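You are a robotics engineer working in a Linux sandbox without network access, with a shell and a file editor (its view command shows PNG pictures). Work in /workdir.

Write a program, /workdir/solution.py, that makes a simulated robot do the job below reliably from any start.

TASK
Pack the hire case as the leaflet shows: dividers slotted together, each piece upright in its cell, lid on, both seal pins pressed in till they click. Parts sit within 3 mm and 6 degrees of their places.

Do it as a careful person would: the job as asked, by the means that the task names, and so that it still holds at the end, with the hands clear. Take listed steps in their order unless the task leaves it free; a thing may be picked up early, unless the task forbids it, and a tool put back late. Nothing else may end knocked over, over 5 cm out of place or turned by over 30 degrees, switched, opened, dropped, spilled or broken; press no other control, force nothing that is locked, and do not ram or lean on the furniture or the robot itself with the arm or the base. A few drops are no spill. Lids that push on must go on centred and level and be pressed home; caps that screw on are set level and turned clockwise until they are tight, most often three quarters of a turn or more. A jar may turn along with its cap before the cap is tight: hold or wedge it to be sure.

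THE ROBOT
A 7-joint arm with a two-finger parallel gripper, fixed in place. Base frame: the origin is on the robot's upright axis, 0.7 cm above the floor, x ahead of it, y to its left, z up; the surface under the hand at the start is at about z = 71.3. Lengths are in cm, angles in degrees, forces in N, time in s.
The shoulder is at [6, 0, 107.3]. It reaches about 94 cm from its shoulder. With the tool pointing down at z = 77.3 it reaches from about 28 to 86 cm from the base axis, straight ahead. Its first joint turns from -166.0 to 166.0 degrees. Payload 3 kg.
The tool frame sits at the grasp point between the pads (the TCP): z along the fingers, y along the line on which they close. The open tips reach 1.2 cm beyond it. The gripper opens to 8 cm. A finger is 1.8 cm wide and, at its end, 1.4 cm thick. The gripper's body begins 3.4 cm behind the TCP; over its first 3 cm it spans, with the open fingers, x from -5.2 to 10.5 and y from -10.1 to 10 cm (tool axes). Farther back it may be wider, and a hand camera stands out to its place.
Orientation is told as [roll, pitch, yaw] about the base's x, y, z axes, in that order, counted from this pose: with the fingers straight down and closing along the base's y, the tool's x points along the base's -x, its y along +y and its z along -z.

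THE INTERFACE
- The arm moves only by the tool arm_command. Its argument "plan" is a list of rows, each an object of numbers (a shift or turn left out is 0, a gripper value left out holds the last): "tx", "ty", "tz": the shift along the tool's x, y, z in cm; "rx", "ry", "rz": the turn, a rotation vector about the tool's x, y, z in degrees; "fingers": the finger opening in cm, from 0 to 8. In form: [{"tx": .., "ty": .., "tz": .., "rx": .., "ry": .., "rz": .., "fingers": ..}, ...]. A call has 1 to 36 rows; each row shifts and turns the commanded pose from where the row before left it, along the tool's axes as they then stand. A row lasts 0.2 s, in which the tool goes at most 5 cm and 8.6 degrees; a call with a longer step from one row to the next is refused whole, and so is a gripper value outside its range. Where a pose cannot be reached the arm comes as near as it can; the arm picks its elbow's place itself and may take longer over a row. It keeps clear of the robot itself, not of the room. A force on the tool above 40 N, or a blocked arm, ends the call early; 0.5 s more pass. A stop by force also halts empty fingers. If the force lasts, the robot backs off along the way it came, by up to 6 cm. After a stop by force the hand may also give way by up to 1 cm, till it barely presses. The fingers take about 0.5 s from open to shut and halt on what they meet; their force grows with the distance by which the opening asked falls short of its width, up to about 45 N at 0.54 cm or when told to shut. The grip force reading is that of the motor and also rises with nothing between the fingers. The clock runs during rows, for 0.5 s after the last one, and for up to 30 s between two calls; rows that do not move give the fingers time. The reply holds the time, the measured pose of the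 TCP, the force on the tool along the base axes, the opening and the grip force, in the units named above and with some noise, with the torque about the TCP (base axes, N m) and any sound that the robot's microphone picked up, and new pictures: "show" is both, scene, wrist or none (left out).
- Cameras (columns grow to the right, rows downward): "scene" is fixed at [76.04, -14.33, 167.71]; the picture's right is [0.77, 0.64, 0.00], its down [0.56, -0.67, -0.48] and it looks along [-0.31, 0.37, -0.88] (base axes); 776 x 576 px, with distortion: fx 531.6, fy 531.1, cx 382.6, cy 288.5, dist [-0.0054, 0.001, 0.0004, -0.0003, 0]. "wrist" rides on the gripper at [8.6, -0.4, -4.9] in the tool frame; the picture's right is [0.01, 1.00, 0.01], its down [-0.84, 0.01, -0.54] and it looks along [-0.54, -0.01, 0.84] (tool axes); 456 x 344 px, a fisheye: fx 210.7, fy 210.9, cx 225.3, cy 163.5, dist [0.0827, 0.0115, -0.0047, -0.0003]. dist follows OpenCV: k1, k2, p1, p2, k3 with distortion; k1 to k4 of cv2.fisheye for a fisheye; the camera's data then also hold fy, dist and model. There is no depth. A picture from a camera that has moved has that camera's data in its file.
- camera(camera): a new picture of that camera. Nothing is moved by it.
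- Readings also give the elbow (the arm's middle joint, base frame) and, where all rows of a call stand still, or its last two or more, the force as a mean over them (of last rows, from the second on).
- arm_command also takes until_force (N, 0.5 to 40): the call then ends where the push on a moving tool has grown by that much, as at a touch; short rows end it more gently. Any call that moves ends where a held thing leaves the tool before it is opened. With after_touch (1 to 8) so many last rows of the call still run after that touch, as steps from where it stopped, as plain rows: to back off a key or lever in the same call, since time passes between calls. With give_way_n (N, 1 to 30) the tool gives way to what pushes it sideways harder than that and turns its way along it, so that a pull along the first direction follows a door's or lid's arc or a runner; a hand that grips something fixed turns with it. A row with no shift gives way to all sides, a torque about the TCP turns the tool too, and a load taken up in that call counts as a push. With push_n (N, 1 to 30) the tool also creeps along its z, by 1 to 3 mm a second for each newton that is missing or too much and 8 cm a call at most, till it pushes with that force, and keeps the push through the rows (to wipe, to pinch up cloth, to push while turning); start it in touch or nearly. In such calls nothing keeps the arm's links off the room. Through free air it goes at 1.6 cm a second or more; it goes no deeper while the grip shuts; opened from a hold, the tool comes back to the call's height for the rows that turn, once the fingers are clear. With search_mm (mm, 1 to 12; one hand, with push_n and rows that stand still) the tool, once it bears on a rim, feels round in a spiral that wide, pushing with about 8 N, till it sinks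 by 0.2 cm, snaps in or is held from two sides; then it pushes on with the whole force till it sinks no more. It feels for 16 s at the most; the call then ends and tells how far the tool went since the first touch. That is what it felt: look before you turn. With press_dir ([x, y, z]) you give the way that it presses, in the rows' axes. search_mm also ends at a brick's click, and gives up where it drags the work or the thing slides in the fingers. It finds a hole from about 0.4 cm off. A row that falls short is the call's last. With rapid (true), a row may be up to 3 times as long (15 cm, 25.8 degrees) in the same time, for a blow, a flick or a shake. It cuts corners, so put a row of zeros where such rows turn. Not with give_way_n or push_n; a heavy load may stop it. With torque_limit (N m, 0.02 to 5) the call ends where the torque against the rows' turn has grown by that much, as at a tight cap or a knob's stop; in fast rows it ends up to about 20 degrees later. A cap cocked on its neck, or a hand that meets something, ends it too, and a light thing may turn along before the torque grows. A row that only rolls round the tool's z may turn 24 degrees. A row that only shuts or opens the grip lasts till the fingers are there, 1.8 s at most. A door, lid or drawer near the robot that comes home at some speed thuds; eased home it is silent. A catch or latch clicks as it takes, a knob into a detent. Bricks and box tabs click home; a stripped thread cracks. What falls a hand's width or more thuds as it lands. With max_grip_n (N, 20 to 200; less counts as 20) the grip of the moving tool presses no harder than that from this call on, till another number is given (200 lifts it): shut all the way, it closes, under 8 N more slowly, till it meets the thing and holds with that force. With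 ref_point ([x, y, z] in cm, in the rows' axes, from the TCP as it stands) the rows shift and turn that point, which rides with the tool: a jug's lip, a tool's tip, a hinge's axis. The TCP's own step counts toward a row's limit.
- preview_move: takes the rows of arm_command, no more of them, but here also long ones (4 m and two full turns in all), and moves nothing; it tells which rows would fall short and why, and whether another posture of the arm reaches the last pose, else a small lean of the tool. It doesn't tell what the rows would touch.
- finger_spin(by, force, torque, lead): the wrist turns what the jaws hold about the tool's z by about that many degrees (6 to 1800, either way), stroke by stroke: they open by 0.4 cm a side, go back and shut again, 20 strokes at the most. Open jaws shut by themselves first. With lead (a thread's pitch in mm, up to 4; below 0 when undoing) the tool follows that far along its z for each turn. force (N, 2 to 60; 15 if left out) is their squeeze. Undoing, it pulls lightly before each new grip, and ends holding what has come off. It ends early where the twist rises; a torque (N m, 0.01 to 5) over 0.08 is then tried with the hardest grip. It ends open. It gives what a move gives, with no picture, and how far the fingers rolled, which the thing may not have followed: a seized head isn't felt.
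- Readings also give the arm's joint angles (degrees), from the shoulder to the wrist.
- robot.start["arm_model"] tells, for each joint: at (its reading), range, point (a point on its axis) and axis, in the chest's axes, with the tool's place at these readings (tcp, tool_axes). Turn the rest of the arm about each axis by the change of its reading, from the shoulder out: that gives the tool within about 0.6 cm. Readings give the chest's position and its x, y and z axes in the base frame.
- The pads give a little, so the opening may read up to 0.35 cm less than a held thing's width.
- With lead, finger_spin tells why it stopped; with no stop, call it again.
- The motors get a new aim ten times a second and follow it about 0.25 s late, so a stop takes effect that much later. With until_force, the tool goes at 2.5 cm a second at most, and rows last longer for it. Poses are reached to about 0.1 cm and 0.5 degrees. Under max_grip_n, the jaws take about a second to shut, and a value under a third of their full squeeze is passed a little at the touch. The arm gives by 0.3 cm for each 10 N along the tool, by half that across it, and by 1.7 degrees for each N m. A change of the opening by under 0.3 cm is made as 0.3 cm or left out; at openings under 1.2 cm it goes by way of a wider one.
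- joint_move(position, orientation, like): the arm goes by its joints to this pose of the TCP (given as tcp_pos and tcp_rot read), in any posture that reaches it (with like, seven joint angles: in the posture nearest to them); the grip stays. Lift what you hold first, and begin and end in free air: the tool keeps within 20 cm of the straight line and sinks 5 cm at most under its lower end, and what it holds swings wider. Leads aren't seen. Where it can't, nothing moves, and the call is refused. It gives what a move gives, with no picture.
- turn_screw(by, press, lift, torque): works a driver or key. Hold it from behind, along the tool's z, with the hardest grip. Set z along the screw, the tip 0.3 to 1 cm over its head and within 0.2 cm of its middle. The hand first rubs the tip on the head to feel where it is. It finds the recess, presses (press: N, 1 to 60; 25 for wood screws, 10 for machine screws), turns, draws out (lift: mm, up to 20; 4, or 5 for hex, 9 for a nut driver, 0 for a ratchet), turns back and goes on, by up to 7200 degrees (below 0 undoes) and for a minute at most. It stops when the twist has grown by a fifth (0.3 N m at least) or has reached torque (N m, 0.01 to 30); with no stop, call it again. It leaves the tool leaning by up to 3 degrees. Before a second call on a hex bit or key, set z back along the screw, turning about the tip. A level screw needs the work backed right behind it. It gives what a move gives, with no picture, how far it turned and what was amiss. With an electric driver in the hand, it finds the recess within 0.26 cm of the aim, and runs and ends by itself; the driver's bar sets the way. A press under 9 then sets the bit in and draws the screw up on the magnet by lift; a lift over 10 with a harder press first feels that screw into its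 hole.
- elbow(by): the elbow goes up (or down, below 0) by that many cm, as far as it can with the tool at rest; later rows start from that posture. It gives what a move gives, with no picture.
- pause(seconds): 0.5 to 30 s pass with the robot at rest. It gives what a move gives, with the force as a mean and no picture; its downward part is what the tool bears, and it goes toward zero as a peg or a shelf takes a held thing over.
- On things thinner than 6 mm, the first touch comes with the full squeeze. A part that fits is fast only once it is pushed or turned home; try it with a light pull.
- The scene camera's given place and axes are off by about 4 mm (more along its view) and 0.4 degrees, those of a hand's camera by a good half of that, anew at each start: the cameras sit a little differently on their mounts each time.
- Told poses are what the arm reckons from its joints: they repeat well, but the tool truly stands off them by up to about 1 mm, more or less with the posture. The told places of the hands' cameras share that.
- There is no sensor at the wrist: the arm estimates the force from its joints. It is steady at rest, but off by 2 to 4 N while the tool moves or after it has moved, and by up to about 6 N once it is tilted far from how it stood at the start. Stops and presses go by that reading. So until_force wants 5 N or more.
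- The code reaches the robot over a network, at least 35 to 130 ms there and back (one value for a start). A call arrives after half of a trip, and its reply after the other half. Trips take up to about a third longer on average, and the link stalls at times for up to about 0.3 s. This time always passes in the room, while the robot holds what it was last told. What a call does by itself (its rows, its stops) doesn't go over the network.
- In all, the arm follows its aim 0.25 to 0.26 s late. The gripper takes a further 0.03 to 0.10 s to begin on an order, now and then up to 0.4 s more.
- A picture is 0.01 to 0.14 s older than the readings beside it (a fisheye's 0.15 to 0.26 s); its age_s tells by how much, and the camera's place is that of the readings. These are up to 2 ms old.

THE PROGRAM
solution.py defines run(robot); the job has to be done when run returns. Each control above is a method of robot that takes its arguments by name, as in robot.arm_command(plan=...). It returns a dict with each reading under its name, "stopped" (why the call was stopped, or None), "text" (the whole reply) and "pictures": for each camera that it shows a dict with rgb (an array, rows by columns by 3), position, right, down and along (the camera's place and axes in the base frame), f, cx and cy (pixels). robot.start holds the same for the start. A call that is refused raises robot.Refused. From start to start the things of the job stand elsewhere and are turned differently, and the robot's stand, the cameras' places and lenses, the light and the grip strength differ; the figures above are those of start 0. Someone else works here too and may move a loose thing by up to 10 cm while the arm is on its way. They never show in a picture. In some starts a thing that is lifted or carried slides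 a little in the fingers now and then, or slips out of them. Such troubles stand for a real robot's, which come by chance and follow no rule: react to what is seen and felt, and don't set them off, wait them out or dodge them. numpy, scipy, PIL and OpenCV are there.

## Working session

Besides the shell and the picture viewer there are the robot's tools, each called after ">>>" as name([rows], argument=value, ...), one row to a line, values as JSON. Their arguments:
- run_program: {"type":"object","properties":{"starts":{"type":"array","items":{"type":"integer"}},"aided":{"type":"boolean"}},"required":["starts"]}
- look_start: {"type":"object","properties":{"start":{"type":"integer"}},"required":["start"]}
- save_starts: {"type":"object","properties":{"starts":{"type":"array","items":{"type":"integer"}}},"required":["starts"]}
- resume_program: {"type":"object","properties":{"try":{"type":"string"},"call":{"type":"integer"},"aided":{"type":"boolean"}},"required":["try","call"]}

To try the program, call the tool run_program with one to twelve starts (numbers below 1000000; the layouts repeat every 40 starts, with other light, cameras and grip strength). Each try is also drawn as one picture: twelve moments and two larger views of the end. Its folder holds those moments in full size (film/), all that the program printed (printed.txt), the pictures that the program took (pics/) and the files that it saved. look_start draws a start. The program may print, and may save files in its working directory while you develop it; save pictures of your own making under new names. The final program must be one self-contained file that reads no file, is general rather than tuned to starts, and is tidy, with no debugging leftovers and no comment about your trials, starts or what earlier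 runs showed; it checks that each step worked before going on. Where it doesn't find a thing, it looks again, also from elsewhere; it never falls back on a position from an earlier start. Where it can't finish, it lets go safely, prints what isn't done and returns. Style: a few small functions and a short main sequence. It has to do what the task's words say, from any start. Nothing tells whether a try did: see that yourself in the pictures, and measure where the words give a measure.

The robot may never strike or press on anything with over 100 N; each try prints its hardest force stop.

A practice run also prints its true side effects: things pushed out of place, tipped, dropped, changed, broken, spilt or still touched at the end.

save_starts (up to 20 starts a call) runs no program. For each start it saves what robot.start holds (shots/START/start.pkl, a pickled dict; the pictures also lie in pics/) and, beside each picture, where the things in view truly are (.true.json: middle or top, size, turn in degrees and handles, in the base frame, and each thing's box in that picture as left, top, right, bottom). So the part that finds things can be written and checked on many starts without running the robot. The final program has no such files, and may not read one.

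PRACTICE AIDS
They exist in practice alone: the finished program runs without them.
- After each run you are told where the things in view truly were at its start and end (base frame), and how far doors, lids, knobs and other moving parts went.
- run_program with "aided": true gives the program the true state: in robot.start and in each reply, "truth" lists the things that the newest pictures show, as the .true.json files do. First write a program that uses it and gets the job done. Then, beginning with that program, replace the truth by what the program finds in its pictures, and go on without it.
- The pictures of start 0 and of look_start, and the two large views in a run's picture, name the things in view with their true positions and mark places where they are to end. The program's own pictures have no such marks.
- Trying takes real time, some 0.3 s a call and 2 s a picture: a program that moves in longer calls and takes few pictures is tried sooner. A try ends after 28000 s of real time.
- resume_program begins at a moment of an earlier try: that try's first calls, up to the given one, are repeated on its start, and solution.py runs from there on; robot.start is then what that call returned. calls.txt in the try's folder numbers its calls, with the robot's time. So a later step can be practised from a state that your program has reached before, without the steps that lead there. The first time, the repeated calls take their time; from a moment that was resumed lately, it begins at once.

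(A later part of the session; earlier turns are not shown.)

```bash
cd /workdir && cat src/b_case.py src/c_cups.py src/d_parts.py
```

```text
# ---------------------------------------------------------------- finding the mat and the case


def plan_view(views, points, feature):
    """A feature of the colours at the points, averaged over the views that show them."""
    total, weight = 0.0, 0.0
    for view in views:
        pixels = view.project(points)
        shown = view.shows(pixels)
        if shown.any():
            values = feature(sample(cv2.blur(view.colour, (3, 3)), pixels), shown)
            total, weight = total + values * shown, weight + shown
    return np.float32(total / np.maximum(weight, 1) + np.zeros(points.shape[:-1]))


def greenness(colours, shown):
    """1 on the mat and -1 on the grey things around it."""
    green = colours @ GREEN
    grey, full = np.percentile(green[shown], [40, 96])
    return np.clip(4 * (green - grey) / max(full - grey, 0.05) - 2, -1, 1)


def match_shape(image, points, shape, reach, yaws):
    """Slides and turns the weights shape(x, y) over a plan view: the best score and pose."""
    step = norm(points[0, 1] - points[0, 0])
    offsets = np.arange(-int(reach / step), int(reach / step) + 1) * step
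    best = (-np.inf, None)
    for yaw in yaws:
        x, y, _ = np.moveaxis(grid(offsets, offsets) @ turn(yaw * Z), -1, 0)
        weights = np.float32(shape(x, y))
        scores = cv2.filter2D(image, -1, weights / np.abs(weights).sum(), borderType=cv2.BORDER_CONSTANT)
        at = np.unravel_index(scores.argmax(), scores.shape)
        if scores[at] > best[0]:
            best = (scores[at], Pose(points[at], turn(yaw * Z)))
    return best


def outside(x, y, half):
    """How far points lie outside a rectangle round the origin; below 0 within it."""
    dx, dy = np.abs(x) - half[0], np.abs(y) - half[1]
    return np.hypot(np.maximum(dx, 0), np.maximum(dy, 0)) + np.minimum(np.maximum(dx, dy), 0)


def facing_away(pose):
    """The pose or its half turn, whichever has its y pointing away from the robot."""
    return pose if pose.R[:, 1] @ (pose.p - SHOULDER) > 0 else pose.nudged([0, 0, 0, 0, 0, 180])


def spot_mat(views, height):
    """The rough pose of the green mat, or None."""
    def shape(x, y):
        out = outside(x, y, MAT_SIZE / 2)
        return np.where(out < 0, 0.3 + 0.7 * (out > -5), -1.0 * (out < 6))

    points = grid(np.arange(-35, 115.0), np.arange(-85, 110.0), height)
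    score, pose = match_shape(plan_view(views, points, greenness), points, shape, 54, range(0, 180, 3))
    return facing_away(pose) if score > 0.15 else None


def spot_case(views, near):
    """The rough pose of the case, which stands out from the mat, within 15 cm of a pose."""
    def shape(x, y):
        out = np.minimum(outside(x, y, LEDGE), outside(x, y, LUG))
        return np.where(out < 0, -0.4 - 0.6 * (out > -2.5), 1.0 * (out < 2.5))

    points = near.p + grid(*[np.arange(-30, 30, 0.4)] * 2, LEDGE[2])
    image = plan_view(views, points, greenness)
    pose = match_shape(image, points, shape, 20, near.yaw + np.arange(-40, 40, 1.5))[1]
    return pose.shifted(-LEDGE[2] * Z)


def lug_edges(height):
    x, y, _ = LUG
    return both_ends(edges_along([[x - 2.4, -y, height], [x, -y, height], [x, y, height], [x - 2.4, y, height]], 0.4))


def hole_edges(radius, height):
    return both_ends(edges_along(ring(radius, height) + HOLE_X * X, 0.16))


def case_model(scale):
    rim = edges_along(rectangle(*RIM - [WALL / 2, WALL / 2, 0]), 0.7)
    lugs, holes = lug_edges(LUG[2]), hole_edges(HOLE_RADIUS, LUG[2])

    def model(view, pose):
        body = [pose(scale * rectangle(*RIM))]
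        return [(scale * rim, stripe(LIGHT, WALL)),
                (unhidden(view, pose, scale * lugs, body), more(LIGHT + BLUE / 2)),
                (unhidden(view, pose, scale * holes, body), more(-LIGHT))]
    return model


def fit_mat(views, pose, scale):
    edges = edges_along(rectangle(*scale * MAT_SIZE / 2, 0), 1.5)
    return refine(views, pose, lambda *_: [(edges, more(GREEN))], (4, 2, 0, 0, 0, 3), (30, 15, 6, 3)).pose


LEAFLET_SIZE, LEAFLET_SLOPE = (42.0, 31.0), 58.0


def find_leaflet(views, mat):
    """The sloping plane behind the mat on which the print is the same in all pictures."""
    marks = [np.tanh(3 * cv2.morphologyEx(view.colour @ LIGHT, cv2.MORPH_BLACKHAT, np.ones((9, 9)))) for view in views]
    prints = [cv2.GaussianBlur(mark, (0, 0), 2) - cv2.GaussianBlur(mark, (0, 0), 7) for mark in marks]
    xs = np.arange(-45, 45.0)

    def agreement(y, yaw):
        plane = mat.nudged([0, y, -MAT_THICKNESS, 0, 0, yaw]).nudged([0, 0, 0, LEAFLET_SLOPE, 0, 0])
        pixels = [view.project(plane(grid(xs, np.arange(5, 31.0)))) for view in views]
        values = np.array([sample(ink, at) * view.shows(at) for view, ink, at in zip(views, prints, pixels)])
        alike = np.mean(values.sum(0) ** 2 - np.sum(values ** 2, 0), 0)
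        alike = ndimage.uniform_filter1d(alike, int(LEAFLET_SIZE[0]), mode="constant")
        return alike.max(), y, yaw, plane.nudged([xs[alike.argmax()], 0, 0, 0, 0, 0])

    _, y, yaw, _ = max(agreement(y, yaw) for y in np.arange(17, 42, 1.2) for yaw in range(-32, 33, 4))
    return max(agreement(y + dy, yaw + by) for dy in (-1, -0.5, 0, 0.5, 1) for by in (-3, -1.5, 0, 1.5, 3))[-1]


# ---------------------------------------------------------------- finding the pieces

@dataclass(frozen=True, eq=False)
class Kind:
    name: str
    height: float
    base: float         # radius at the foot
    colour: np.ndarray
    contrast: float     # the step in that colour at its outline
    least: float        # the score at which it is worth fitting


VOTIVE = Kind("votive glass", 5.8, 2.1, ORANGE, 0.3, 0.3)
SHOT = Kind("shot glass", 6.0, 2.0, -LIGHT, 0.08, 0.14)
POT = Kind("sauce pot", 5.6, 1.95, BLUE, 0.2, 0.3)
KINDS = (VOTIVE, POT, SHOT)
CUP_RADIUS = 2.32


@dataclass(eq=False)
class Cup:
    kind: Kind
    pose: Pose          # at the middle of its foot, with z towards its mouth
    support: float = 1.0


def cup_solid(kind, scale):
    return scale * np.vstack([ring(kind.base, 0.15), ring(CUP_RADIUS - 0.05, kind.height - 0.1)])


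def wall_edges(eye, kind, scale, count):
    """The bounds of a cup's wall as seen from eyes in its frame, and which are on its outline."""
    low, high = cup_solid(kind, scale)[[0, -1]]
    slope = (high - low)[0] / (high - low)[2]
    facing = np.arctan2(eye[..., 1:2], eye[..., :1])
    grazing = np.arccos(np.clip((low[0] + slope * eye[..., 2:]) / (norm(eye[..., :2])[..., None] + 1e-6), 0, 1))
    around = np.linspace(-np.pi, np.pi, count, endpoint=False) + 0 * facing
    near = np.where(np.abs(around) < grazing, 1.0, -1.0)
    up = np.linspace(0.1, 0.9, count // 3) + 0 * facing
    one = np.ones_like(up)
    angle = facing + np.concatenate([around, around, grazing * one, -grazing * one], -1)
    share = np.concatenate([0 * near, 1 + 0 * near, up, up], -1)
    by_angle = np.concatenate([near, -near, 0 * one, 0 * one], -1)
    by_share = np.concatenate([0 * near, 0 * near, one, -one], -1)
    angle, share = (np.stack([a, a + 0.01 * b], -1) for a, b in ((angle, by_angle), (share, by_share)))
    radius, _, z = np.moveaxis(low + share[..., None] * (high - low), -1, 0)
    outline = np.concatenate([near * (eye - low)[..., 2:], near * (high - eye)[..., 2:], grazing * one, grazing * one], -1) > 0
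    return np.stack([radius * np.cos(angle), radius * np.sin(angle), z], -1), outline, by_share == 0


def cup_model(kind, scale):
    """Clear glass darkens what lies behind its wall; the others show an outline and a bright rim."""
    rim = scale * edges_along(ring(CUP_RADIUS - 0.17, kind.height - 0.06), 0.3)

    def model(view, pose):
        eye = pose.local(view.camera.p)
        edges, outline, level = wall_edges(eye, kind, scale, 30)
        if kind is SHOT:
            return [(edges[outline | level], more(kind.colour))]
        from_above = eye[2] > scale * kind.height + 1
        return [(edges[outline], more(kind.colour))] + [(rim, stripe(LIGHT, 0.3))] * int(from_above)
    return model


def mouth_model(kind, scale):
    """A packed cup as seen from straight above."""
    rings = [(2.32, LIGHT + BLUE)] if kind is SHOT else [(2.4, kind.colour + LIGHT / 2), (2.0, -LIGHT)]
    parts = [(scale * edges_along(ring(radius, kind.height - 0.06), 0.3), more(colour)) for radius, colour in rings]
    return lambda view, pose: parts


def lying(point, yaw):
    """The pose of a round thing on its side: z towards the yaw, x up."""
    return Pose(point, turn(yaw * Z) @ np.array([Z, -Y, X]).T)


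STANDING = [Pose(0 * Z)]
LYING = [lying(2.2 * Z - 2.9 * towards(yaw), yaw) for yaw in range(0, 180, 15)]


def cup_scores(views, spots, kind, attitude, scale):
    """How well the pictures fit such a cup on each of the spots. Lying glass shows as two dark lines."""
    total, weight = np.zeros(spots.shape[:-1]), np.full(spots.shape[:-1], 0.3)
    for view in views:
        eye = view.camera.p - spots
        near = (norm(flat(eye)) < np.minimum(1.1 * eye[..., 2], 27)) & view.shows(view.project(spots + 3 * Z))
        edges, outline, level = wall_edges(attitude.local(eye[near]), kind, scale, 12)
        pixels, normals = edge_pixels(view, attitude(edges) + spots[near][:, None, None])
        trust = 25 / norm(eye[near])[:, None]
        across, shown = 2.2 * trust[..., None] * normals, view.shows(pixels) * trust ** 2
        image = cv2.GaussianBlur(view.colour @ kind.colour, (0, 0), 0.9) / kind.contrast
        if kind is SHOT and lean(attitude) > 45:
            lines = cv2.dilate(np.tanh(cv2.morphologyEx(image / 1.5, cv2.MORPH_TOPHAT, np.ones((9, 9)))), np.ones((3, 3)))
            steps = sample(lines, pixels + across / 2) - sample(lines, pixels - 2.5 * across)
            total[near] += (steps * shown)[~level].reshape(-1, 2, 4).mean(2).min(1)
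        else:
            steps = np.tanh(sample(image, pixels + across) - sample(image, pixels - across))
            total[near] += np.average(steps * shown, 1, outline | level & (kind is SHOT))
        weight[near] += shown.mean(1)
    return total / weight


def lean(pose):
    return np.degrees(np.arccos(np.clip(pose.R[2, 2], -1, 1)))


def past_mat(point, mat, scale):
    return outside(*mat.local(point).T[:2], scale * MAT_SIZE / 2)


def on_ground(point, mat, scale, margin=0.0):
    """The point below this one on the mat, widened by the margin, or on the table."""
    return flat(point) + (mat.p[2] - MAT_THICKNESS * (past_mat(point, mat, scale) > margin)) * Z


def nearest_views(views, point, count):
    showing = [view for view in views if view.shows(view.project(point))] or views
    return sorted(showing, key=lambda view: norm(view.camera.p - point))[:count]


def fit_cup(views, kind, pose, mat, scale):
    """A standing cup is on the mat or on the table, or it leans on the mat's edge. A lying one faces either way."""
    views, model = nearest_views(views, pose([0, 0, 3]), 4), cup_model(kind, scale)
    guesses = [pose] + [pose.nudged([0, 0, scale * kind.height, 180, 0, 0])] * int(lean(pose) > 45)
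    fit = best_fit(views, guesses, model, (0.6, 0.6, 0.3, 7, 7), (6, 4, 3, 2))
    if lean(fit.pose) < (5 if -0.8 < past_mat(fit.pose.p, mat, scale) < 2.6 else 45):
        foot = on_ground(fit.pose([0, 0, 4]), mat, scale)
        fit = refine(views, Pose(foot), model, (0.3, 0.3), (3, 2))
    return Cup(kind, fit.pose, fit.support)


def apart(pose, other):
    """The distance between the middles of two cups."""
    return norm(flat(pose([0, 0, 3]) - other([0, 0, 3])))


def cup_hints(views, spots, kind, attitudes, scale):
    """The cups of a kind that the pictures may show on a grid of spots, the plainest first."""
    scores = np.array([cup_scores(views, spots, kind, attitude, scale) for attitude in attitudes])
    score, best = scores.max(0), scores.argmax(0)
    peaks = (score == ndimage.maximum_filter(score, 7)) & (score > kind.least)
    for index in np.argsort(-score[peaks])[:100]:
        yield Cup(kind, attitudes[best[peaks][index]].shifted(spots[peaks][index]), score[peaks][index])


def find_cups(views, spots, mat, scale):
    """The standing cups on a grid of spots, the plainest first."""
    found, cups = [], []
    for kind in KINDS:
        for hint in cup_hints(views, spots, kind, STANDING, scale):
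            if all(apart(cup.pose, hint.pose) > 3.6 for cup in found if cup.support > 0.45):
                cup = fit_cup(views, kind, hint.pose, mat, scale)
                found.append(replace(cup, support=0.6 * cup.support + 0.4 * hint.support))
    for cup in sorted(found, key=lambda cup: -cup.support):
        if cup.support > 0.28 and all(apart(other.pose, cup.pose) > 3.8 for other in cups):
            cups.append(cup)
    return cups


# ---------------------------------------------------------------- finding dividers, lid and pins

LONG, SHORT, DIVIDER_HEIGHT = 23.4, 17.4, 3.85
CLIP_X, CLIP_HEIGHT = 7.0, 1.3
LID = np.array([12.62, 9.6, 3.75])
HANDLE = np.array([2.55, 0.6, 5.95])
TAB_THICKNESS, TAB_HOLE_RADIUS = 0.6, 0.5
HOLDER = np.array([0.8, 0.8, 2.45])
HEAD_RADIUS, HEAD_HEIGHT, SHANK_RADIUS, SHANK_LENGTH = 1.03, 1.55, 0.39, 2.3


@dataclass(eq=False)
class Divider:
    length: float
    pose: Pose          # at the middle of its lower edge, with x along it
    fallen: bool = False


def divider_model(length, scale):
    x, z = scale * length / 2, scale * DIVIDER_HEIGHT
    top = edges_along([[-x, 0, z], [x, 0, z]], 0.5)
    ends = both_ends(edges_along([[x, -0.06, z], [x, 0.06, z]], 0.04))
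    return lambda view, pose: [(top, stripe(TAN, WALL)), (ends, more(TAN))]


def divider_solid(length, scale):
    return scale * box_corners((-length / 2, length / 2), (-WALL / 2, WALL / 2), (0, DIVIDER_HEIGHT))


def face_points(length, scale, count=89):
    """Points spread evenly over a divider's face."""
    share = (np.arange(count) + 0.5) / count
    return scale * np.c_[length * (share - 0.5), 0 * share, DIVIDER_HEIGHT * (share * count * 0.618 % 1)]


def brownness(view):
    """1 where the picture shows the dividers' board, -1 where it shows something else, 0 where it can't tell."""
    warmth = np.log(np.exp(view.colour) - 6) @ np.float32([1, -0.8, -0.2])
    warmth -= np.percentile(warmth[view.clear > 0], 60)
    return np.clip((warmth - 0.18) / 0.08, -1, 1) * (warmth < 0.9) * view.clear


def shows_board(views, divider, scale):
    """Whether the views show board all along a divider's face."""
    quarters = divider.pose(face_points(divider.length, scale, 144)).reshape(4, -1, 3)
    seen = np.hstack([sample(brownness(view), view.project(quarters)) for view in views])
    return np.all(np.sum(seen > 0.3, 1) > 0.76 * np.maximum(np.sum(np.abs(seen) > 0.3, 1), 36))


def streaks(view, points):
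    """A plan view of thin, bright, brown lines."""
    tan, pixels = view.colour @ TAN, view.project(points)
    dimmed = np.minimum(tan, np.percentile(tan[view.clear > 0], 30) + cv2.blur(brownness(view), (3, 3)) + 1)
    image = cv2.GaussianBlur(sample(cv2.blur(dimmed, (3, 3)), pixels), (0, 0), 0.6)
    return np.ma.array(np.tanh(cv2.morphologyEx(image, cv2.MORPH_TOPHAT, np.ones((9, 9))) / 0.35), mask=~view.shows(pixels))


def best_line(points, area):
    """The level line with the most points on it, as a pose."""
    bins = np.arange(-30, 30, 0.1)
    frames = [area.nudged([0, 0, 0, 0, 0, yaw]) for yaw in np.arange(-90, 90, 0.5)]
    votes = np.array([np.histogram(frame.local(points)[:, 1], len(bins), (-30.05, 29.95))[0] for frame in frames])
    row, column = np.unravel_index(ndimage.gaussian_filter1d(votes * 1.0, 1).argmax(), votes.shape)
    return frames[row].nudged([0, bins[column], 0, 0, 0, 0])


def find_dividers(views, area, xs, ys, scale):
    """The upright dividers in a range round a pose, by their top edges. Their ends may rest on top of the clips."""
    points = area(grid(np.arange(*xs, 0.1), np.arange(*ys, 0.1), scale * DIVIDER_HEIGHT))
    image = np.ma.stack([streaks(view, points) for view in views]).mean(0).filled(0)
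    bright = points[(image > 0.15) & (image > 1.2 * cv2.blur(image, (7, 7)))]
    seats = [((a + b) / 2, heading([2 * CLIP_X, a - b])) for a, b in product((0, CLIP_HEIGHT), repeat=2)]
    for _ in range(8):
        line = best_line(bright, area)
        x, y, _ = line.local(bright).T
        run = np.sort(x[np.abs(y) < 0.2])
        run = max(np.split(run, np.nonzero(np.diff(run) > 1.3)[0] + 1), key=len)
        bright = bright[np.abs(y) > 0.7]
        for length in (LONG, SHORT) * int(len(run) > 70 and np.ptp(run) > 0.7 * SHORT):
            middles = np.linspace(run[0] + scale * length / 2, run[-1] - scale * length / 2, 3)[[1, 0, 2]]
            guesses = [line.nudged([x, 0, z, 0, tilt, 0]) for z, tilt in seats for x in middles]
            fit = best_fit(views, guesses, divider_model(length, scale), (1, 0.3, 0, 0, 0, 1), (5, 3, 2))
            if fit.support > 0.48 and shows_board(views, Divider(length, fit.pose), scale):
                yield Divider(length, fit.pose)
                break


def unexplained(view, dividers, scale):
    """The brownness of a picture without the board that belongs to the known dividers."""
    brown, mask = brownness(view), np.ones_like(view.clear)
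    for divider in dividers:
        for x in (np.arange(8) - 3.5) * divider.length / 8:
            view.blot(mask, divider.pose(divider_solid(divider.length / 8, scale) + scale * x * X))
    return np.minimum(brown, cv2.erode(mask, np.ones((7, 7))))


def spot_fallen(views, area, known, scale):
    """Roughly where a divider lies that isn't one of the known ones, or None."""
    def shape(x, y):
        out = outside(x, y, (scale * SHORT / 2, 1.0))
        return np.where(out < 0, 1.0, -0.05 * (out < 2))

    points = grid(np.arange(-30, 15, 0.4), np.arange(-14, 36, 0.4), 3.0)
    images = [sample(unexplained(view, known, scale).clip(0), view.project(area(points))) for view in views]
    score, pose = match_shape(np.sort(images, 0)[-2], points, shape, 12, range(0, 180, 3))
    if score > 0.15: print("  stray score", round(float(score), 2))  #D
    return area @ pose if score > 0.25 else None


def slot_contrast(views, pose, length, scale):
    """How plainly the slots show: in a long divider's upper half, or in a short one's lower half."""
    xs, zs = ((-CELL, 0, CELL), np.arange(2.5, 3.6, 0.2)) if length == LONG else ((-3, 3), np.arange(0.3, 1.4, 0.2))
    points = pose(scale * grid(np.add.outer(xs, np.arange(-0.9, 1, 0.1)).ravel(), zs)[..., [0, 2, 1]])
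    strips = [sample(view.colour, view.project(points)).reshape(len(zs), len(xs), -1, 3) for view in views]
    return np.sum(np.std(np.median(strips, 1), 2))


def fit_fallen(views, middle, known, scale):
    """The divider, in any attitude, that covers the most unexplained board and the least else, and lies low."""
    browns = [cv2.blur(unexplained(view, known, scale), (3, 3)) for view in views]
    down = -scale * DIVIDER_HEIGHT / 2 * Z

    def attitudes(steps):
        return middle(steps[..., :3]), middle.R @ Rotation.from_euler("xyz", steps[..., 3:], degrees=True).as_matrix()

    def cover(steps, length):
        places, axes = attitudes(steps)
        points, total = places[:, None] + (face_points(length, scale) + down) @ axes.transpose(0, 2, 1), 0
        for view, brown in zip(views, browns):
            rays = (points - view.camera.p) @ axes
            areas = length * np.abs(rays) @ [0, DIVIDER_HEIGHT, WALL / 2] / norm(rays) ** 3
            total = total + np.sum(areas * sample(brown, view.project(points)), 1)
        return total * (1 - 0.03 * steps[:, 2])

    def search(length):
        random, spread = np.random.default_rng(0), np.array([2, 1.5, 1.5, 60, 2, 3])
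        steps = spread * random.normal(size=(3000, 6))
        for share in np.geomspace(0.4, 0.02, 20):
            best = steps[np.argsort(-cover(steps, length))[:20]]
            steps = np.vstack([best, np.repeat(best, 12, 0) + share * spread * random.normal(size=(240, 6))])
        return cover(best, length)[0], length, Pose(*attitudes(best[0]))

    _, length, pose = max(map(search, (LONG, SHORT)))
    ways = [pose.nudged([0, 0, 0, roll, 0, 0]) @ Pose(down) for roll in (0, 180)]
    return Divider(length, max(ways, key=lambda way: slot_contrast(views, way, length, scale)), fallen=True)


def lid_model(scale):
    top = scale * edges_along(rectangle(*LID), 1.0)
    tabs = scale * np.vstack([lug_edges(TAB_THICKNESS), hole_edges(TAB_HOLE_RADIUS, TAB_THICKNESS)[:, ::-1]])
    handle = scale * np.vstack([rectangle(*HANDLE), rectangle(*HANDLE[:2], LID[2] + 0.1)])

    def model(view, pose):
        return [(top, differs), (silhouette(view, pose, [handle], 0.35), differs),
                (unhidden(view, pose, tabs, [pose(scale * rectangle(*LID))]), more(LIGHT + BLUE))]
    return model


def edginess(views, points):
    """A plan view of the edges that the pictures agree on."""
    def feature(colours, shown):
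        smooth = cv2.GaussianBlur(colours, (0, 0), 0.8)
        return np.tanh(norm(np.hypot(*np.gradient(smooth, axis=(0, 1)))) / 0.06)
    return plan_view(views, points, feature)


def find_lid(views, area, scale):
    """The lid within about 15 cm of a pose: a plain rectangle with the handle in its middle."""
    def shape(x, y):
        out, handle = outside(x, y, scale * LID), outside(x, y, scale * HANDLE)
        return np.select([handle < 0.3, handle < 1, out < -0.6, out < 0.3], [3.0, 0.0, -0.25, 1.0])

    points = area.p + grid(*[np.arange(-26, 26, 0.25)] * 2, scale * LID[2])
    pose = match_shape(edginess(views, points), points, shape, 17, np.arange(0, 180, 2))[1]
    return refine(views, pose.shifted(-scale * LID[2] * Z), lid_model(scale), (0.5, 0.5, 0.2, 1, 1, 2), (6, 4, 2, 2))


def pin_solids(scale):
    """The pin's frame lies under its head, with z away from its tip."""
    head = [ring(HEAD_RADIUS), ring(HEAD_RADIUS, HEAD_HEIGHT - 0.24), ring(HEAD_RADIUS - 0.24, HEAD_HEIGHT)]
    shank = [ring(SHANK_RADIUS), ring(SHANK_RADIUS, 0.28 - SHANK_LENGTH), ring(0.2, -SHANK_LENGTH)]
    return [scale * np.vstack(head), scale * np.vstack(shank)]


def pin_model(scale):
    return lambda view, pose: [(silhouette(view, pose, pin_solids(scale), 0.2), more(RED))]


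def head_model(scale):
    return lambda view, pose: [(silhouette(view, pose, pin_solids(scale)[:1], 0.2), more(RED))]


def red_spots(views, points):
    """The points of a level grid at which the pictures agree on something red, reddest first."""
    def redness(colours, shown):
        return np.clip(colours @ RED - np.median(colours[shown] @ RED) - 0.15, 0, 0.6)

    image = cv2.GaussianBlur(plan_view(views, points, redness), (0, 0), 1.2)
    peaks = (image == ndimage.maximum_filter(image, 7)) & (image > 0.15)
    return points[peaks][np.argsort(-image[peaks])]


def fit_pin(views, head, mat, scale):
    """The best fit of a pin with its head near the point. It lies, sloping on the mat's edge, or stands on its head."""
    uneven = abs(past_mat(head, mat, scale)) < 3
    below, model = on_ground(head, mat, scale), pin_model(scale)
    guesses = [lying(below + scale * Z - 0.6 * towards(yaw), yaw) for yaw in range(0, 360, 30)]
    fits = [best_fit(views, guesses, model, (0.15 * uneven, 0.6, 0.6, 20, 10 * uneven), (6, 4, 2)),
            refine(views, Pose(below + scale * HEAD_HEIGHT * Z, turn(180 * X)), model, (0.6, 0.6), (6, 4, 2))]
    return max(fits, key=lambda fit: fit.support)
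```

```bash
cd /workdir && cat src/e_bench.py src/f_case.py
```

```text
# ---------------------------------------------------------------- keeping clear of things

TRAVEL_HEIGHT = 15.0
DETOUR = 20.0       # the cost of a grasp that only serves to move a thing to where it can be taken
STORE = np.array([-27.6, -9.9, 0.0])      # the middle of the dividers' clips, which are part of the mat
HOLDERS = np.array([[-3.38, -12.1, 0.0], [3.38, -12.1, 0.0]])       # and so are two tubes for the pins


@dataclass
class Grasp:
    frame: Pose         # the thing's pose
    grip: Pose          # the tool's pose in that frame
    width: float
    slack: float        # by how much the fingers open wider
    cost: float = 0.0
    thing: object = None

    @property
    def pose(self):
        return self.frame @ self.grip

    @property
    def opening(self):
        return self.width + self.slack


def hand_boxes(opening):
    """The hand as boxes in the tool's frame, by their ranges in x, y and z; the fingers' come first."""
    inner = opening / 2
    finger = [(0.9, FINGER_THICKNESS, (-0.5, TIP)), (1.0, 1.8, (-1.2, -0.5)), (1.1, 2.3, (-2, -1.2)), (1.1, 2.7, (-3.7, -2))]
    boxes = [[(-half, half), sorted([side * inner, side * (inner + thick)]), zs]
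             for half, thick, zs in finger for side in (-1, 1)]
    return np.array(boxes + [[(-2.2, 2.2), (-10.1, 10.1), (-5, -3.6)], [(-3.2, 3.2), (-10.1, 10.1), (-11, -5)],
                             [(-5.3, 11.4), (-2.5, 2.5), (-11, -5.1)], [(-5.5, 5.5), (-5.5, 5.5), (-28, -11)]])


def wrist_gap(pose, cloud, ground):
    """How far the wrist and the forearm's end beside it stay off the points and the ground."""
    along = pose.R[:, 2]
    axle = unit(np.cross(towards(outward(pose.p)) - 0.3 * Z, along))
    wrist = pose.p - WRIST_BEHIND * along - WRIST_ASIDE * np.cross(along, axle)
    return min(norm(cloud - centre).min(initial=centre[2] - ground) - 6 for centre in (wrist, wrist + 11 * axle))


def gaps(pose, opening, cloud, ground):
    """How far each finger and the hand's body, which is given extra room, stay off the points and the ground."""
    boxes = hand_boxes(opening)
    points = pose.local(cloud[norm(cloud - pose([0, 0, -8])) < 23])
    out = np.abs(points[:, None] - boxes.mean(2)) - np.ptp(boxes, axis=2) / 2
    lowest = pose.p[2] + np.sum(np.min(boxes * pose.R[2, :, None], 2), 1)
    free = np.minimum(np.min(norm(out.clip(0)) + out.max(2).clip(None, 0), 0, initial=9.0), 4 * (lowest - ground))
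    return np.array([free[:8:2].min(), free[1:8:2].min(), min(free[8:].min() - 0.3, wrist_gap(pose, cloud, ground))])


def block_cloud(x, y, z):
    """Points on the sides and the top of a block that stands round the origin."""
    xs, ys = (np.linspace(-half, half, int(half / 0.3) + 2) for half in (x, y))
    top = grid(xs, ys, z)
    border = np.vstack([top[0], top[-1], top[:, 0], top[:, -1]])
    return np.vstack([top[::2, ::2].reshape(-1, 3)] + [border - drop * Z for drop in np.arange(0, z, 1.25)])


def cup_cloud(cup, scale):
    height = cup.kind.height
    rings = [ring(CUP_RADIUS, z, 24) for z in np.linspace(0.5, height, 5)] + [ring(1.0, height, 6)]
    return cup.pose(scale * np.vstack(rings))


class Bench:
    """What is known of the things on the table, and the moves that keep clear of them."""

    def __init__(self, robot):
        self.arm = Arm(robot)
        self.scale = 1.0
        self.mat = self.case = self.leaflet = self.lid = None
        self.dividers, self.cups, self.pins = [], [], []        # the loose ones
        self.packed = set()                     # the kinds and cells of the cups in the case
        self.held = None                        # the grasp of what is in the hand
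        self.tried = []                         # the places and tool poses chosen since the last part was packed
        self.last_trouble = "a part isn't seen in its place"

    @property
    def store(self):
        return self.mat @ Pose(self.scale * STORE)

    def obstacles(self, but=None):
        scale = self.scale
        parts = [self.store(scale * (block_cloud(0.5, 5.8, CLIP_HEIGHT) + x * X)) for x in (CLIP_X, -CLIP_X)]
        parts += [self.mat(scale * (block_cloud(*HOLDER) + foot)) for foot in HOLDERS]
        parts += [pin(solid) for pin in self.pins for solid in pin_solids(scale)]
        if self.case:
            parts += [self.case(scale * block_cloud(*size)) for size in (RIM, LEDGE, LUG)]
        if self.lid:
            parts += [self.lid(scale * block_cloud(*size)) for size in (LID, HANDLE, (*LUG[:2], TAB_THICKNESS))]
        if self.leaflet:
            width, height = LEAFLET_SIZE
            parts += [self.leaflet(grid(np.arange(-1.5, width + 2) - width / 2, np.arange(height), 0.3).reshape(-1, 3))]
        parts += [d.pose(scale * block_cloud(d.length / 2, WALL / 2, DIVIDER_HEIGHT))
                  for d in self.dividers if d is not but]
        cups = self.cups + [Cup(kind, self.at(x, y, FLOOR)) for kind, x, y in self.packed]
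        return np.vstack(parts + [cup_cloud(cup, scale) for cup in cups])

    def ground(self, point, margin=0.0):
        return on_ground(point, self.mat, self.scale, margin)

    def at(self, x, y, z=0.0, yaw=0.0):
        """A pose that is given in the case's frame and in nominal lengths."""
        return self.case.nudged([*self.scale * np.array([x, y, z]), 0, 0, yaw])

    def route(self, pose):
        """The lowest way to the pose on which the hand stays clear."""
        cloud = self.obstacles()
        cloud = cloud[cloud[:, 2] > self.mat.p[2] + TRAVEL_HEIGHT - 6]
        for height in self.mat.p[2] + TRAVEL_HEIGHT + np.array([0, 5, 10, 16]):
            poses = self.arm.route(pose, height)
            if all(gaps(step, 8, cloud, 0).min() > 1 for step in poses if step.p[2] > height - 0.1):
                break
        return poses

    def go(self, pose, fingers=None):
        self.arm.follow(self.route(pose), fingers)

    def look_from(self, pose, fingers=None):
        self.arm.follow(self.route(pose) + [pose] * 2, fingers, show="wrist")
        self.arm.trim()
        return self.arm.view()

    def look_at(self, target, distance, yaw=0, slant=4):
        """A view of the target, with the fingers out of the way; the yaw counts from the arm's heading."""
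        cloud, fingers = self.obstacles(), None if self.held else 8
        if self.arm.is_wound_up() and not self.held:
            in_the_open = from_polar([outward(self.mat.p), 42, self.mat.p[2] + 35, 0, 0, 0])
            with suppress(Trouble):
                self.arm.follow(self.arm.route(in_the_open, self.mat.p[2] + 22))
            self.arm.unwind(in_the_open)
            print("  unwound", self.arm.reply["joint angles"])  #D
        for pose in self.arm.vantages(target, distance, yaw, slant):
            if strain(pose) < 1.2 and gaps(pose, 8, cloud, self.mat.p[2] + 7).min() > 2:
                return self.look_from(pose, fingers)
        return self.look_from(within_reach(Pose(target + 28 * Z, hand(outward(target)))), fingers)

    def free_spots(self):
        """Level frames on the mat with room round them, turned every way, and how unhandy each is."""
        cloud = self.obstacles()
        for spot in self.mat(self.scale * grid(np.arange(-16, 37, 4), np.arange(-11, 12, 3.6))).reshape(-1, 3):
            room = norm(flat(cloud - spot)).min()
            for yaw in range(0, 360 * (room > 4), 30):
                yield Pose(spot, turn(yaw * Z)), 10 / room + abs(norm(flat(spot - SHOULDER)) - 48) / 15

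    def choose(self, grasps, room, least=0.05, but=None):
        """The cheapest grasp in reach with the least gap round the hand; less than room counts against it."""
        def effort(grasp):
            pose = grasp.pose
            earlier = [old for place, old in self.tried if norm(place - grasp.frame.p) < 1]
            repeats = sum(norm(pose.p - old.p) + 3 * np.abs(pose.R - old.R).max() < 1 for old in earlier)
            return grasp.cost + strain(pose) + 6 * len(earlier) + repeats

        cloud, rated = self.obstacles(but), []
        for cost, grasp in sorted(((effort(grasp), grasp) for grasp in grasps), key=lambda pair: pair[0]):
            if cost == np.inf or len(rated) >= 12 and cost > rated[11][0]:
                break
            free = gaps(grasp.pose, grasp.opening, cloud, self.ground(grasp.pose.p)[2])
            if free[:2].min() > least and free[2] > 0.05:
                cost += 3 * np.sum(np.maximum(1 - free / room, 0) ** 2)
                rated = sorted(rated + [(cost, grasp)], key=lambda pair: pair[0])
        for _, grasp in rated[:12]:
            if self.arm.can_follow(self.route(grasp.pose)):
                self.tried.append((grasp.frame.p, grasp.pose))
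                return grasp
        raise NoRoom("the hand has no room")

    def above(self, pose, height=TRAVEL_HEIGHT):
        return within_reach(pose.shifted((self.mat.p[2] + height - pose.p[2]) * Z))

    def lower(self, pose):
        """Feels its way down to the pose, making up for the arm's lag on the last stretch."""
        arm = self.arm
        if not arm.feel(pose.shifted(2 * Z)):
            return False
        return arm.feel(pose.shifted(0.7 * flat(arm.aim.p - arm.pose.p)), step=0.3)

    def reach(self, pose):
        if not self.lower(pose) and self.arm.pose.p[2] > pose.p[2] + 0.35:
            raise Trouble("something is in the hand's way")

    def skim(self, depth):
        """Goes deeper, but stays just clear of what the fingertips meet."""
        if depth > 0 and self.arm.sink(depth):
            self.arm.shift(0.17 * Z)

    def take(self, grasp):
        """Goes down on a thing from above and closes on it."""
        arm = self.arm
        self.reach(grasp.pose)
        self.held = grasp
        arm.close_on(grasp.width)
        if not self.holding() or arm.opening > 1.1 * grasp.width + 0.15:
            raise Trouble("the fingers missed")
        error = grasp.pose.inverse() @ arm.pose
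        kept = Pose(error.p * [1, 0, 1], turn(turn_vector(error.R) * Y))    # the pads square up the rest
        self.held = replace(grasp, grip=grasp.grip @ kept)

    def draw_in(self, size):
        """Brings a thing that was taken at the mat's edge in over the mat, as far as there is room, and rights it."""
        frame, cloud = self.held.frame, self.obstacles()
        if not -1.8 < past_mat(frame.p, self.mat, self.scale) < 4.5:
            return
        axes = turn(swing(frame.R[:, 2], Z) * (lean(frame) < 45)) @ frame.R
        steps = [step for step in grid(*[np.arange(-6, 7)] * 2, MAT_THICKNESS).reshape(-1, 3)
                 if all(norm(flat(cloud - frame.p - share * step)).min() > size + 0.4 for share in (0.4, 0.7, 1))]
        costs = [max(past_mat(frame.p + step, self.mat, self.scale) + 2.2, 0) + norm(step) / 5 for step in steps]
        with suppress(NoRoom):
            self.held = self.choose([replace(self.held, frame=Pose(frame.p + step, axes), cost=cost)
                                     for step, cost in zip(steps, costs)], 1.0)
            print("  drawn in", self.case.R.T @ (self.held.frame.p - frame.p))  #D
            self.arm.feel(self.arm.aim.shifted(0.9 * Z))
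            self.arm.feel(self.held.pose.shifted(0.3 * Z))

    def lift(self):
        """Raises what was taken, but lets go of it where it is caught on something."""
        if not self.arm.feel(within_reach(self.arm.aim.shifted(3 * Z)), 8):
            self.release(self.held.slack)
            raise Trouble("a part is caught")

    def holding(self):
        return self.arm.opening > squeeze(self.held.width) + 0.1 and "left the tool" not in self.arm.reply["text"]

    def load(self):
        """The pose of the thing in the hand."""
        return self.arm.pose @ self.held.grip.inverse()

    def set_down(self, place, gap=0.4, force=6):
        """Lowers the thing in the hand until it rests. Returns how far over its place that is."""
        if self.lower((place @ self.held.grip).shifted(gap * Z)):
            self.arm.sink(gap + 0.8, force, 0.15)
        print("  down", place.local(self.load().p), turn_vector(place.R.T @ self.load().R), self.arm.opening)  #D
        return self.load().p[2] - place.p[2]

    def release(self, slack=1.2):
        width, self.held = max(self.held.width, self.arm.opening), None
        self.arm.grip(width + min(slack, 0.4), width + slack)
        self.arm.shift(3 * Z)

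    def let_go(self):
        """Puts what is still in the hand down at its grasp's frame, and raises the hand."""
        if self.held and self.holding() and norm(self.arm.pose.p - self.held.pose.p) > 0.5:
            self.go(self.above(self.held.pose, 12))
            self.set_down(self.held.frame, 1.2)
        if self.held:
            self.release(self.held.slack)
        self.go(self.above(self.arm.aim, max(TRAVEL_HEIGHT, self.arm.aim.p[2] - self.mat.p[2])))

    def put_aside(self, then):
        """Sets the thing in the hand down on a free spot with room for the next grasp, whose frame tells its attitude."""
        places = [(spot @ then.frame, cost) for spot, cost in self.free_spots()]
        place = self.choose([replace(then, frame=at, cost=cost + min(strain(at @ self.held.grip), 3)) for at, cost in places], 2).frame
        self.tried.pop()
        turns = {by: Pose(place.p, turn(by * Z) @ place.R) for by in range(-180, 180, 15)}
        self.held = self.choose([replace(self.held, frame=at, slack=1.6, cost=abs(by) / 30) for by, at in turns.items()], 0.1, -1)
        print("  aside", self.case.local(self.held.frame.p), polar(self.held.pose).round())  #D
        self.lift()
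        self.let_go()
        return place

    def press(self, spot, proud, force):
        """Presses a thing that stands proud down to the spot with shut fingers. Returns what is left, and any sound."""
        arm = self.arm
        home = min((spot @ Pose(TIP * Z, hand(yaw)) for yaw in (0, 180)), key=strain)
        self.go(home.shifted((proud + 4) * Z), fingers=0)
        self.lower(home.shifted((proud + 0.6) * Z))
        arm.sink(proud + 2, force, 0.15)
        left, sound = arm.pose.p[2] - home.p[2], str(arm.reply.get("heard"))
        print("  pressed", home.local(arm.pose.p), sound)  #D
        arm.shift(4 * Z)
        return left, sound

    def track_case(self, views):
        """Updates the case's pose; where the views don't show it at its place, looks for it from higher up."""
        model = case_model(self.scale)
        fit = refine(views, self.case, model, (0.3, 0.3, 0, 0, 0, 1), (5, 3, 2))
        if norm(fit.pose.p - self.case.p) > 0.12 or fit.support < 0.6: print("  track", self.case.local(fit.pose.p), round(fit.pose.yaw - self.case.yaw, 2), round(fit.support, 2))  #D
        if fit.support < 0.55:
            views = [self.look_at(self.case.p, 36), self.look_at(self.case.p, 28, 90)]
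            fit = best_fit(views, [self.case, spot_case(views, self.case)], model, (1, 1, 0, 0, 0, 3), (8, 5, 3, 2))
            print("  track again", self.case.local(fit.pose.p), round(fit.pose.yaw - self.case.yaw, 2), round(fit.support, 2))  #D
        if fit.support < 0.4:
            raise Trouble("the case isn't to be seen")
        self.case = fit.pose


# ---------------------------------------------------------------- step 1: the case

def locate_mat(bench):
    """Finds the mat in the scene camera's picture or, failing that, in views from the hand."""
    arm = bench.arm
    scene = View(arm.robot.camera(camera="scene")["pictures"]["scene"])
    views = [scene]
    for azimuth in (60, 20, -20, -60):
        bench.mat = spot_mat(views, ROUGH_WORK_HEIGHT)
        if bench.mat:
            return scene
        high = from_polar([azimuth, 50, ROUGH_WORK_HEIGHT + 40, 0, 0, 0])
        arm.follow(arm.route(high, high.p[2]) + [high] * 2, show="wrist")
        views.append(arm.view())
    raise Trouble("the mat isn't to be seen")


def study_case(bench):
    """Measures the case from all sides, which also tells how the hand's camera sits, and feels its floor."""
    arm, model, mount_doubt = bench.arm, case_model(1), (0.2, 0.2, 0.3, 0.3, 0.3, 0.3)
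    scene = locate_mat(bench)
    views = [bench.look_at(bench.mat.p, 40, slant=12)]
    bench.mat = spot_mat([scene, *views], ROUGH_WORK_HEIGHT) or bench.mat
    case = refine(views, spot_case(views, bench.mat), model, (1, 1, 1, 0, 0, 3), (6, 4, 2)).pose
    behind = [bench.look_at(bench.mat([12 * side, 26, 8]), 40, 25 * side, 40) for side in (1, -1)]
    bench.leaflet = find_leaflet([scene, *views, *behind], bench.mat)
    for distance, yaw, slant in ((27, -90, 5), (24, 0, 20), (27, 90, 5), (24, 170, 20)):
        views.append(bench.look_at(case([0, 0, 4]), distance, yaw, slant))
    fit = refine(views, case, model, (1, 1, 2, 0, 0, 3, 0.04, *mount_doubt), (8, 5, 3, 2))
    print("case", fit.pose.p, fit.growth, fit.support, arm.mount, "leaflet", fit.pose.local(bench.leaflet.p))  #D
    if fit.support < 0.5:
        arm.mount[:] = 0
        raise Trouble("the case isn't to be seen")
    views += [bench.look_at(fit.pose([13 * side, 0, 4]), 15, -90 * side) for side in (-1, 1)]
    bench.go(Pose(fit.pose([0, 0, 8]), hand(outward(fit.pose.p))), fingers=0)
    if arm.sink(5.5, step=0.5) or not arm.sink(2.5):
        raise Trouble("the case's floor isn't where it seemed to be")
    case = fit.pose.shifted((arm.pose.p[2] - TIP - FLOOR - fit.pose.p[2]) * Z)
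    print("floor", case.p - fit.pose.p, arm.reply["ft_force"])  #D
    arm.shift(7 * Z, 1.5)
    final = refine(views, case, case_model(fit.growth), (0.3, 0.3, 0, 0, 0, 1, 0.01, *mount_doubt), (3, 2, 2))
    bench.case, bench.scale = final.pose, fit.growth * final.growth
    bench.mat = fit_mat(views[:5], bench.mat.shifted((case.p[2] - bench.mat.p[2]) * Z), bench.scale)
    bench.leaflet = find_leaflet([scene, views[0], *behind], bench.mat)
    print("case", bench.case.p, bench.scale, final.support, arm.mount, "mat", bench.case.local(bench.mat.p), "leaflet", bench.case.local(bench.leaflet.p))  #D
    _pk.dump((bench.case.p, bench.case.R, bench.scale, arm.mount), open("cal.pkl", "wb")); _pk.dump((bench.mat.p, bench.mat.R, bench.leaflet.p, bench.leaflet.R), open("cal2.pkl", "wb"))  #D
```

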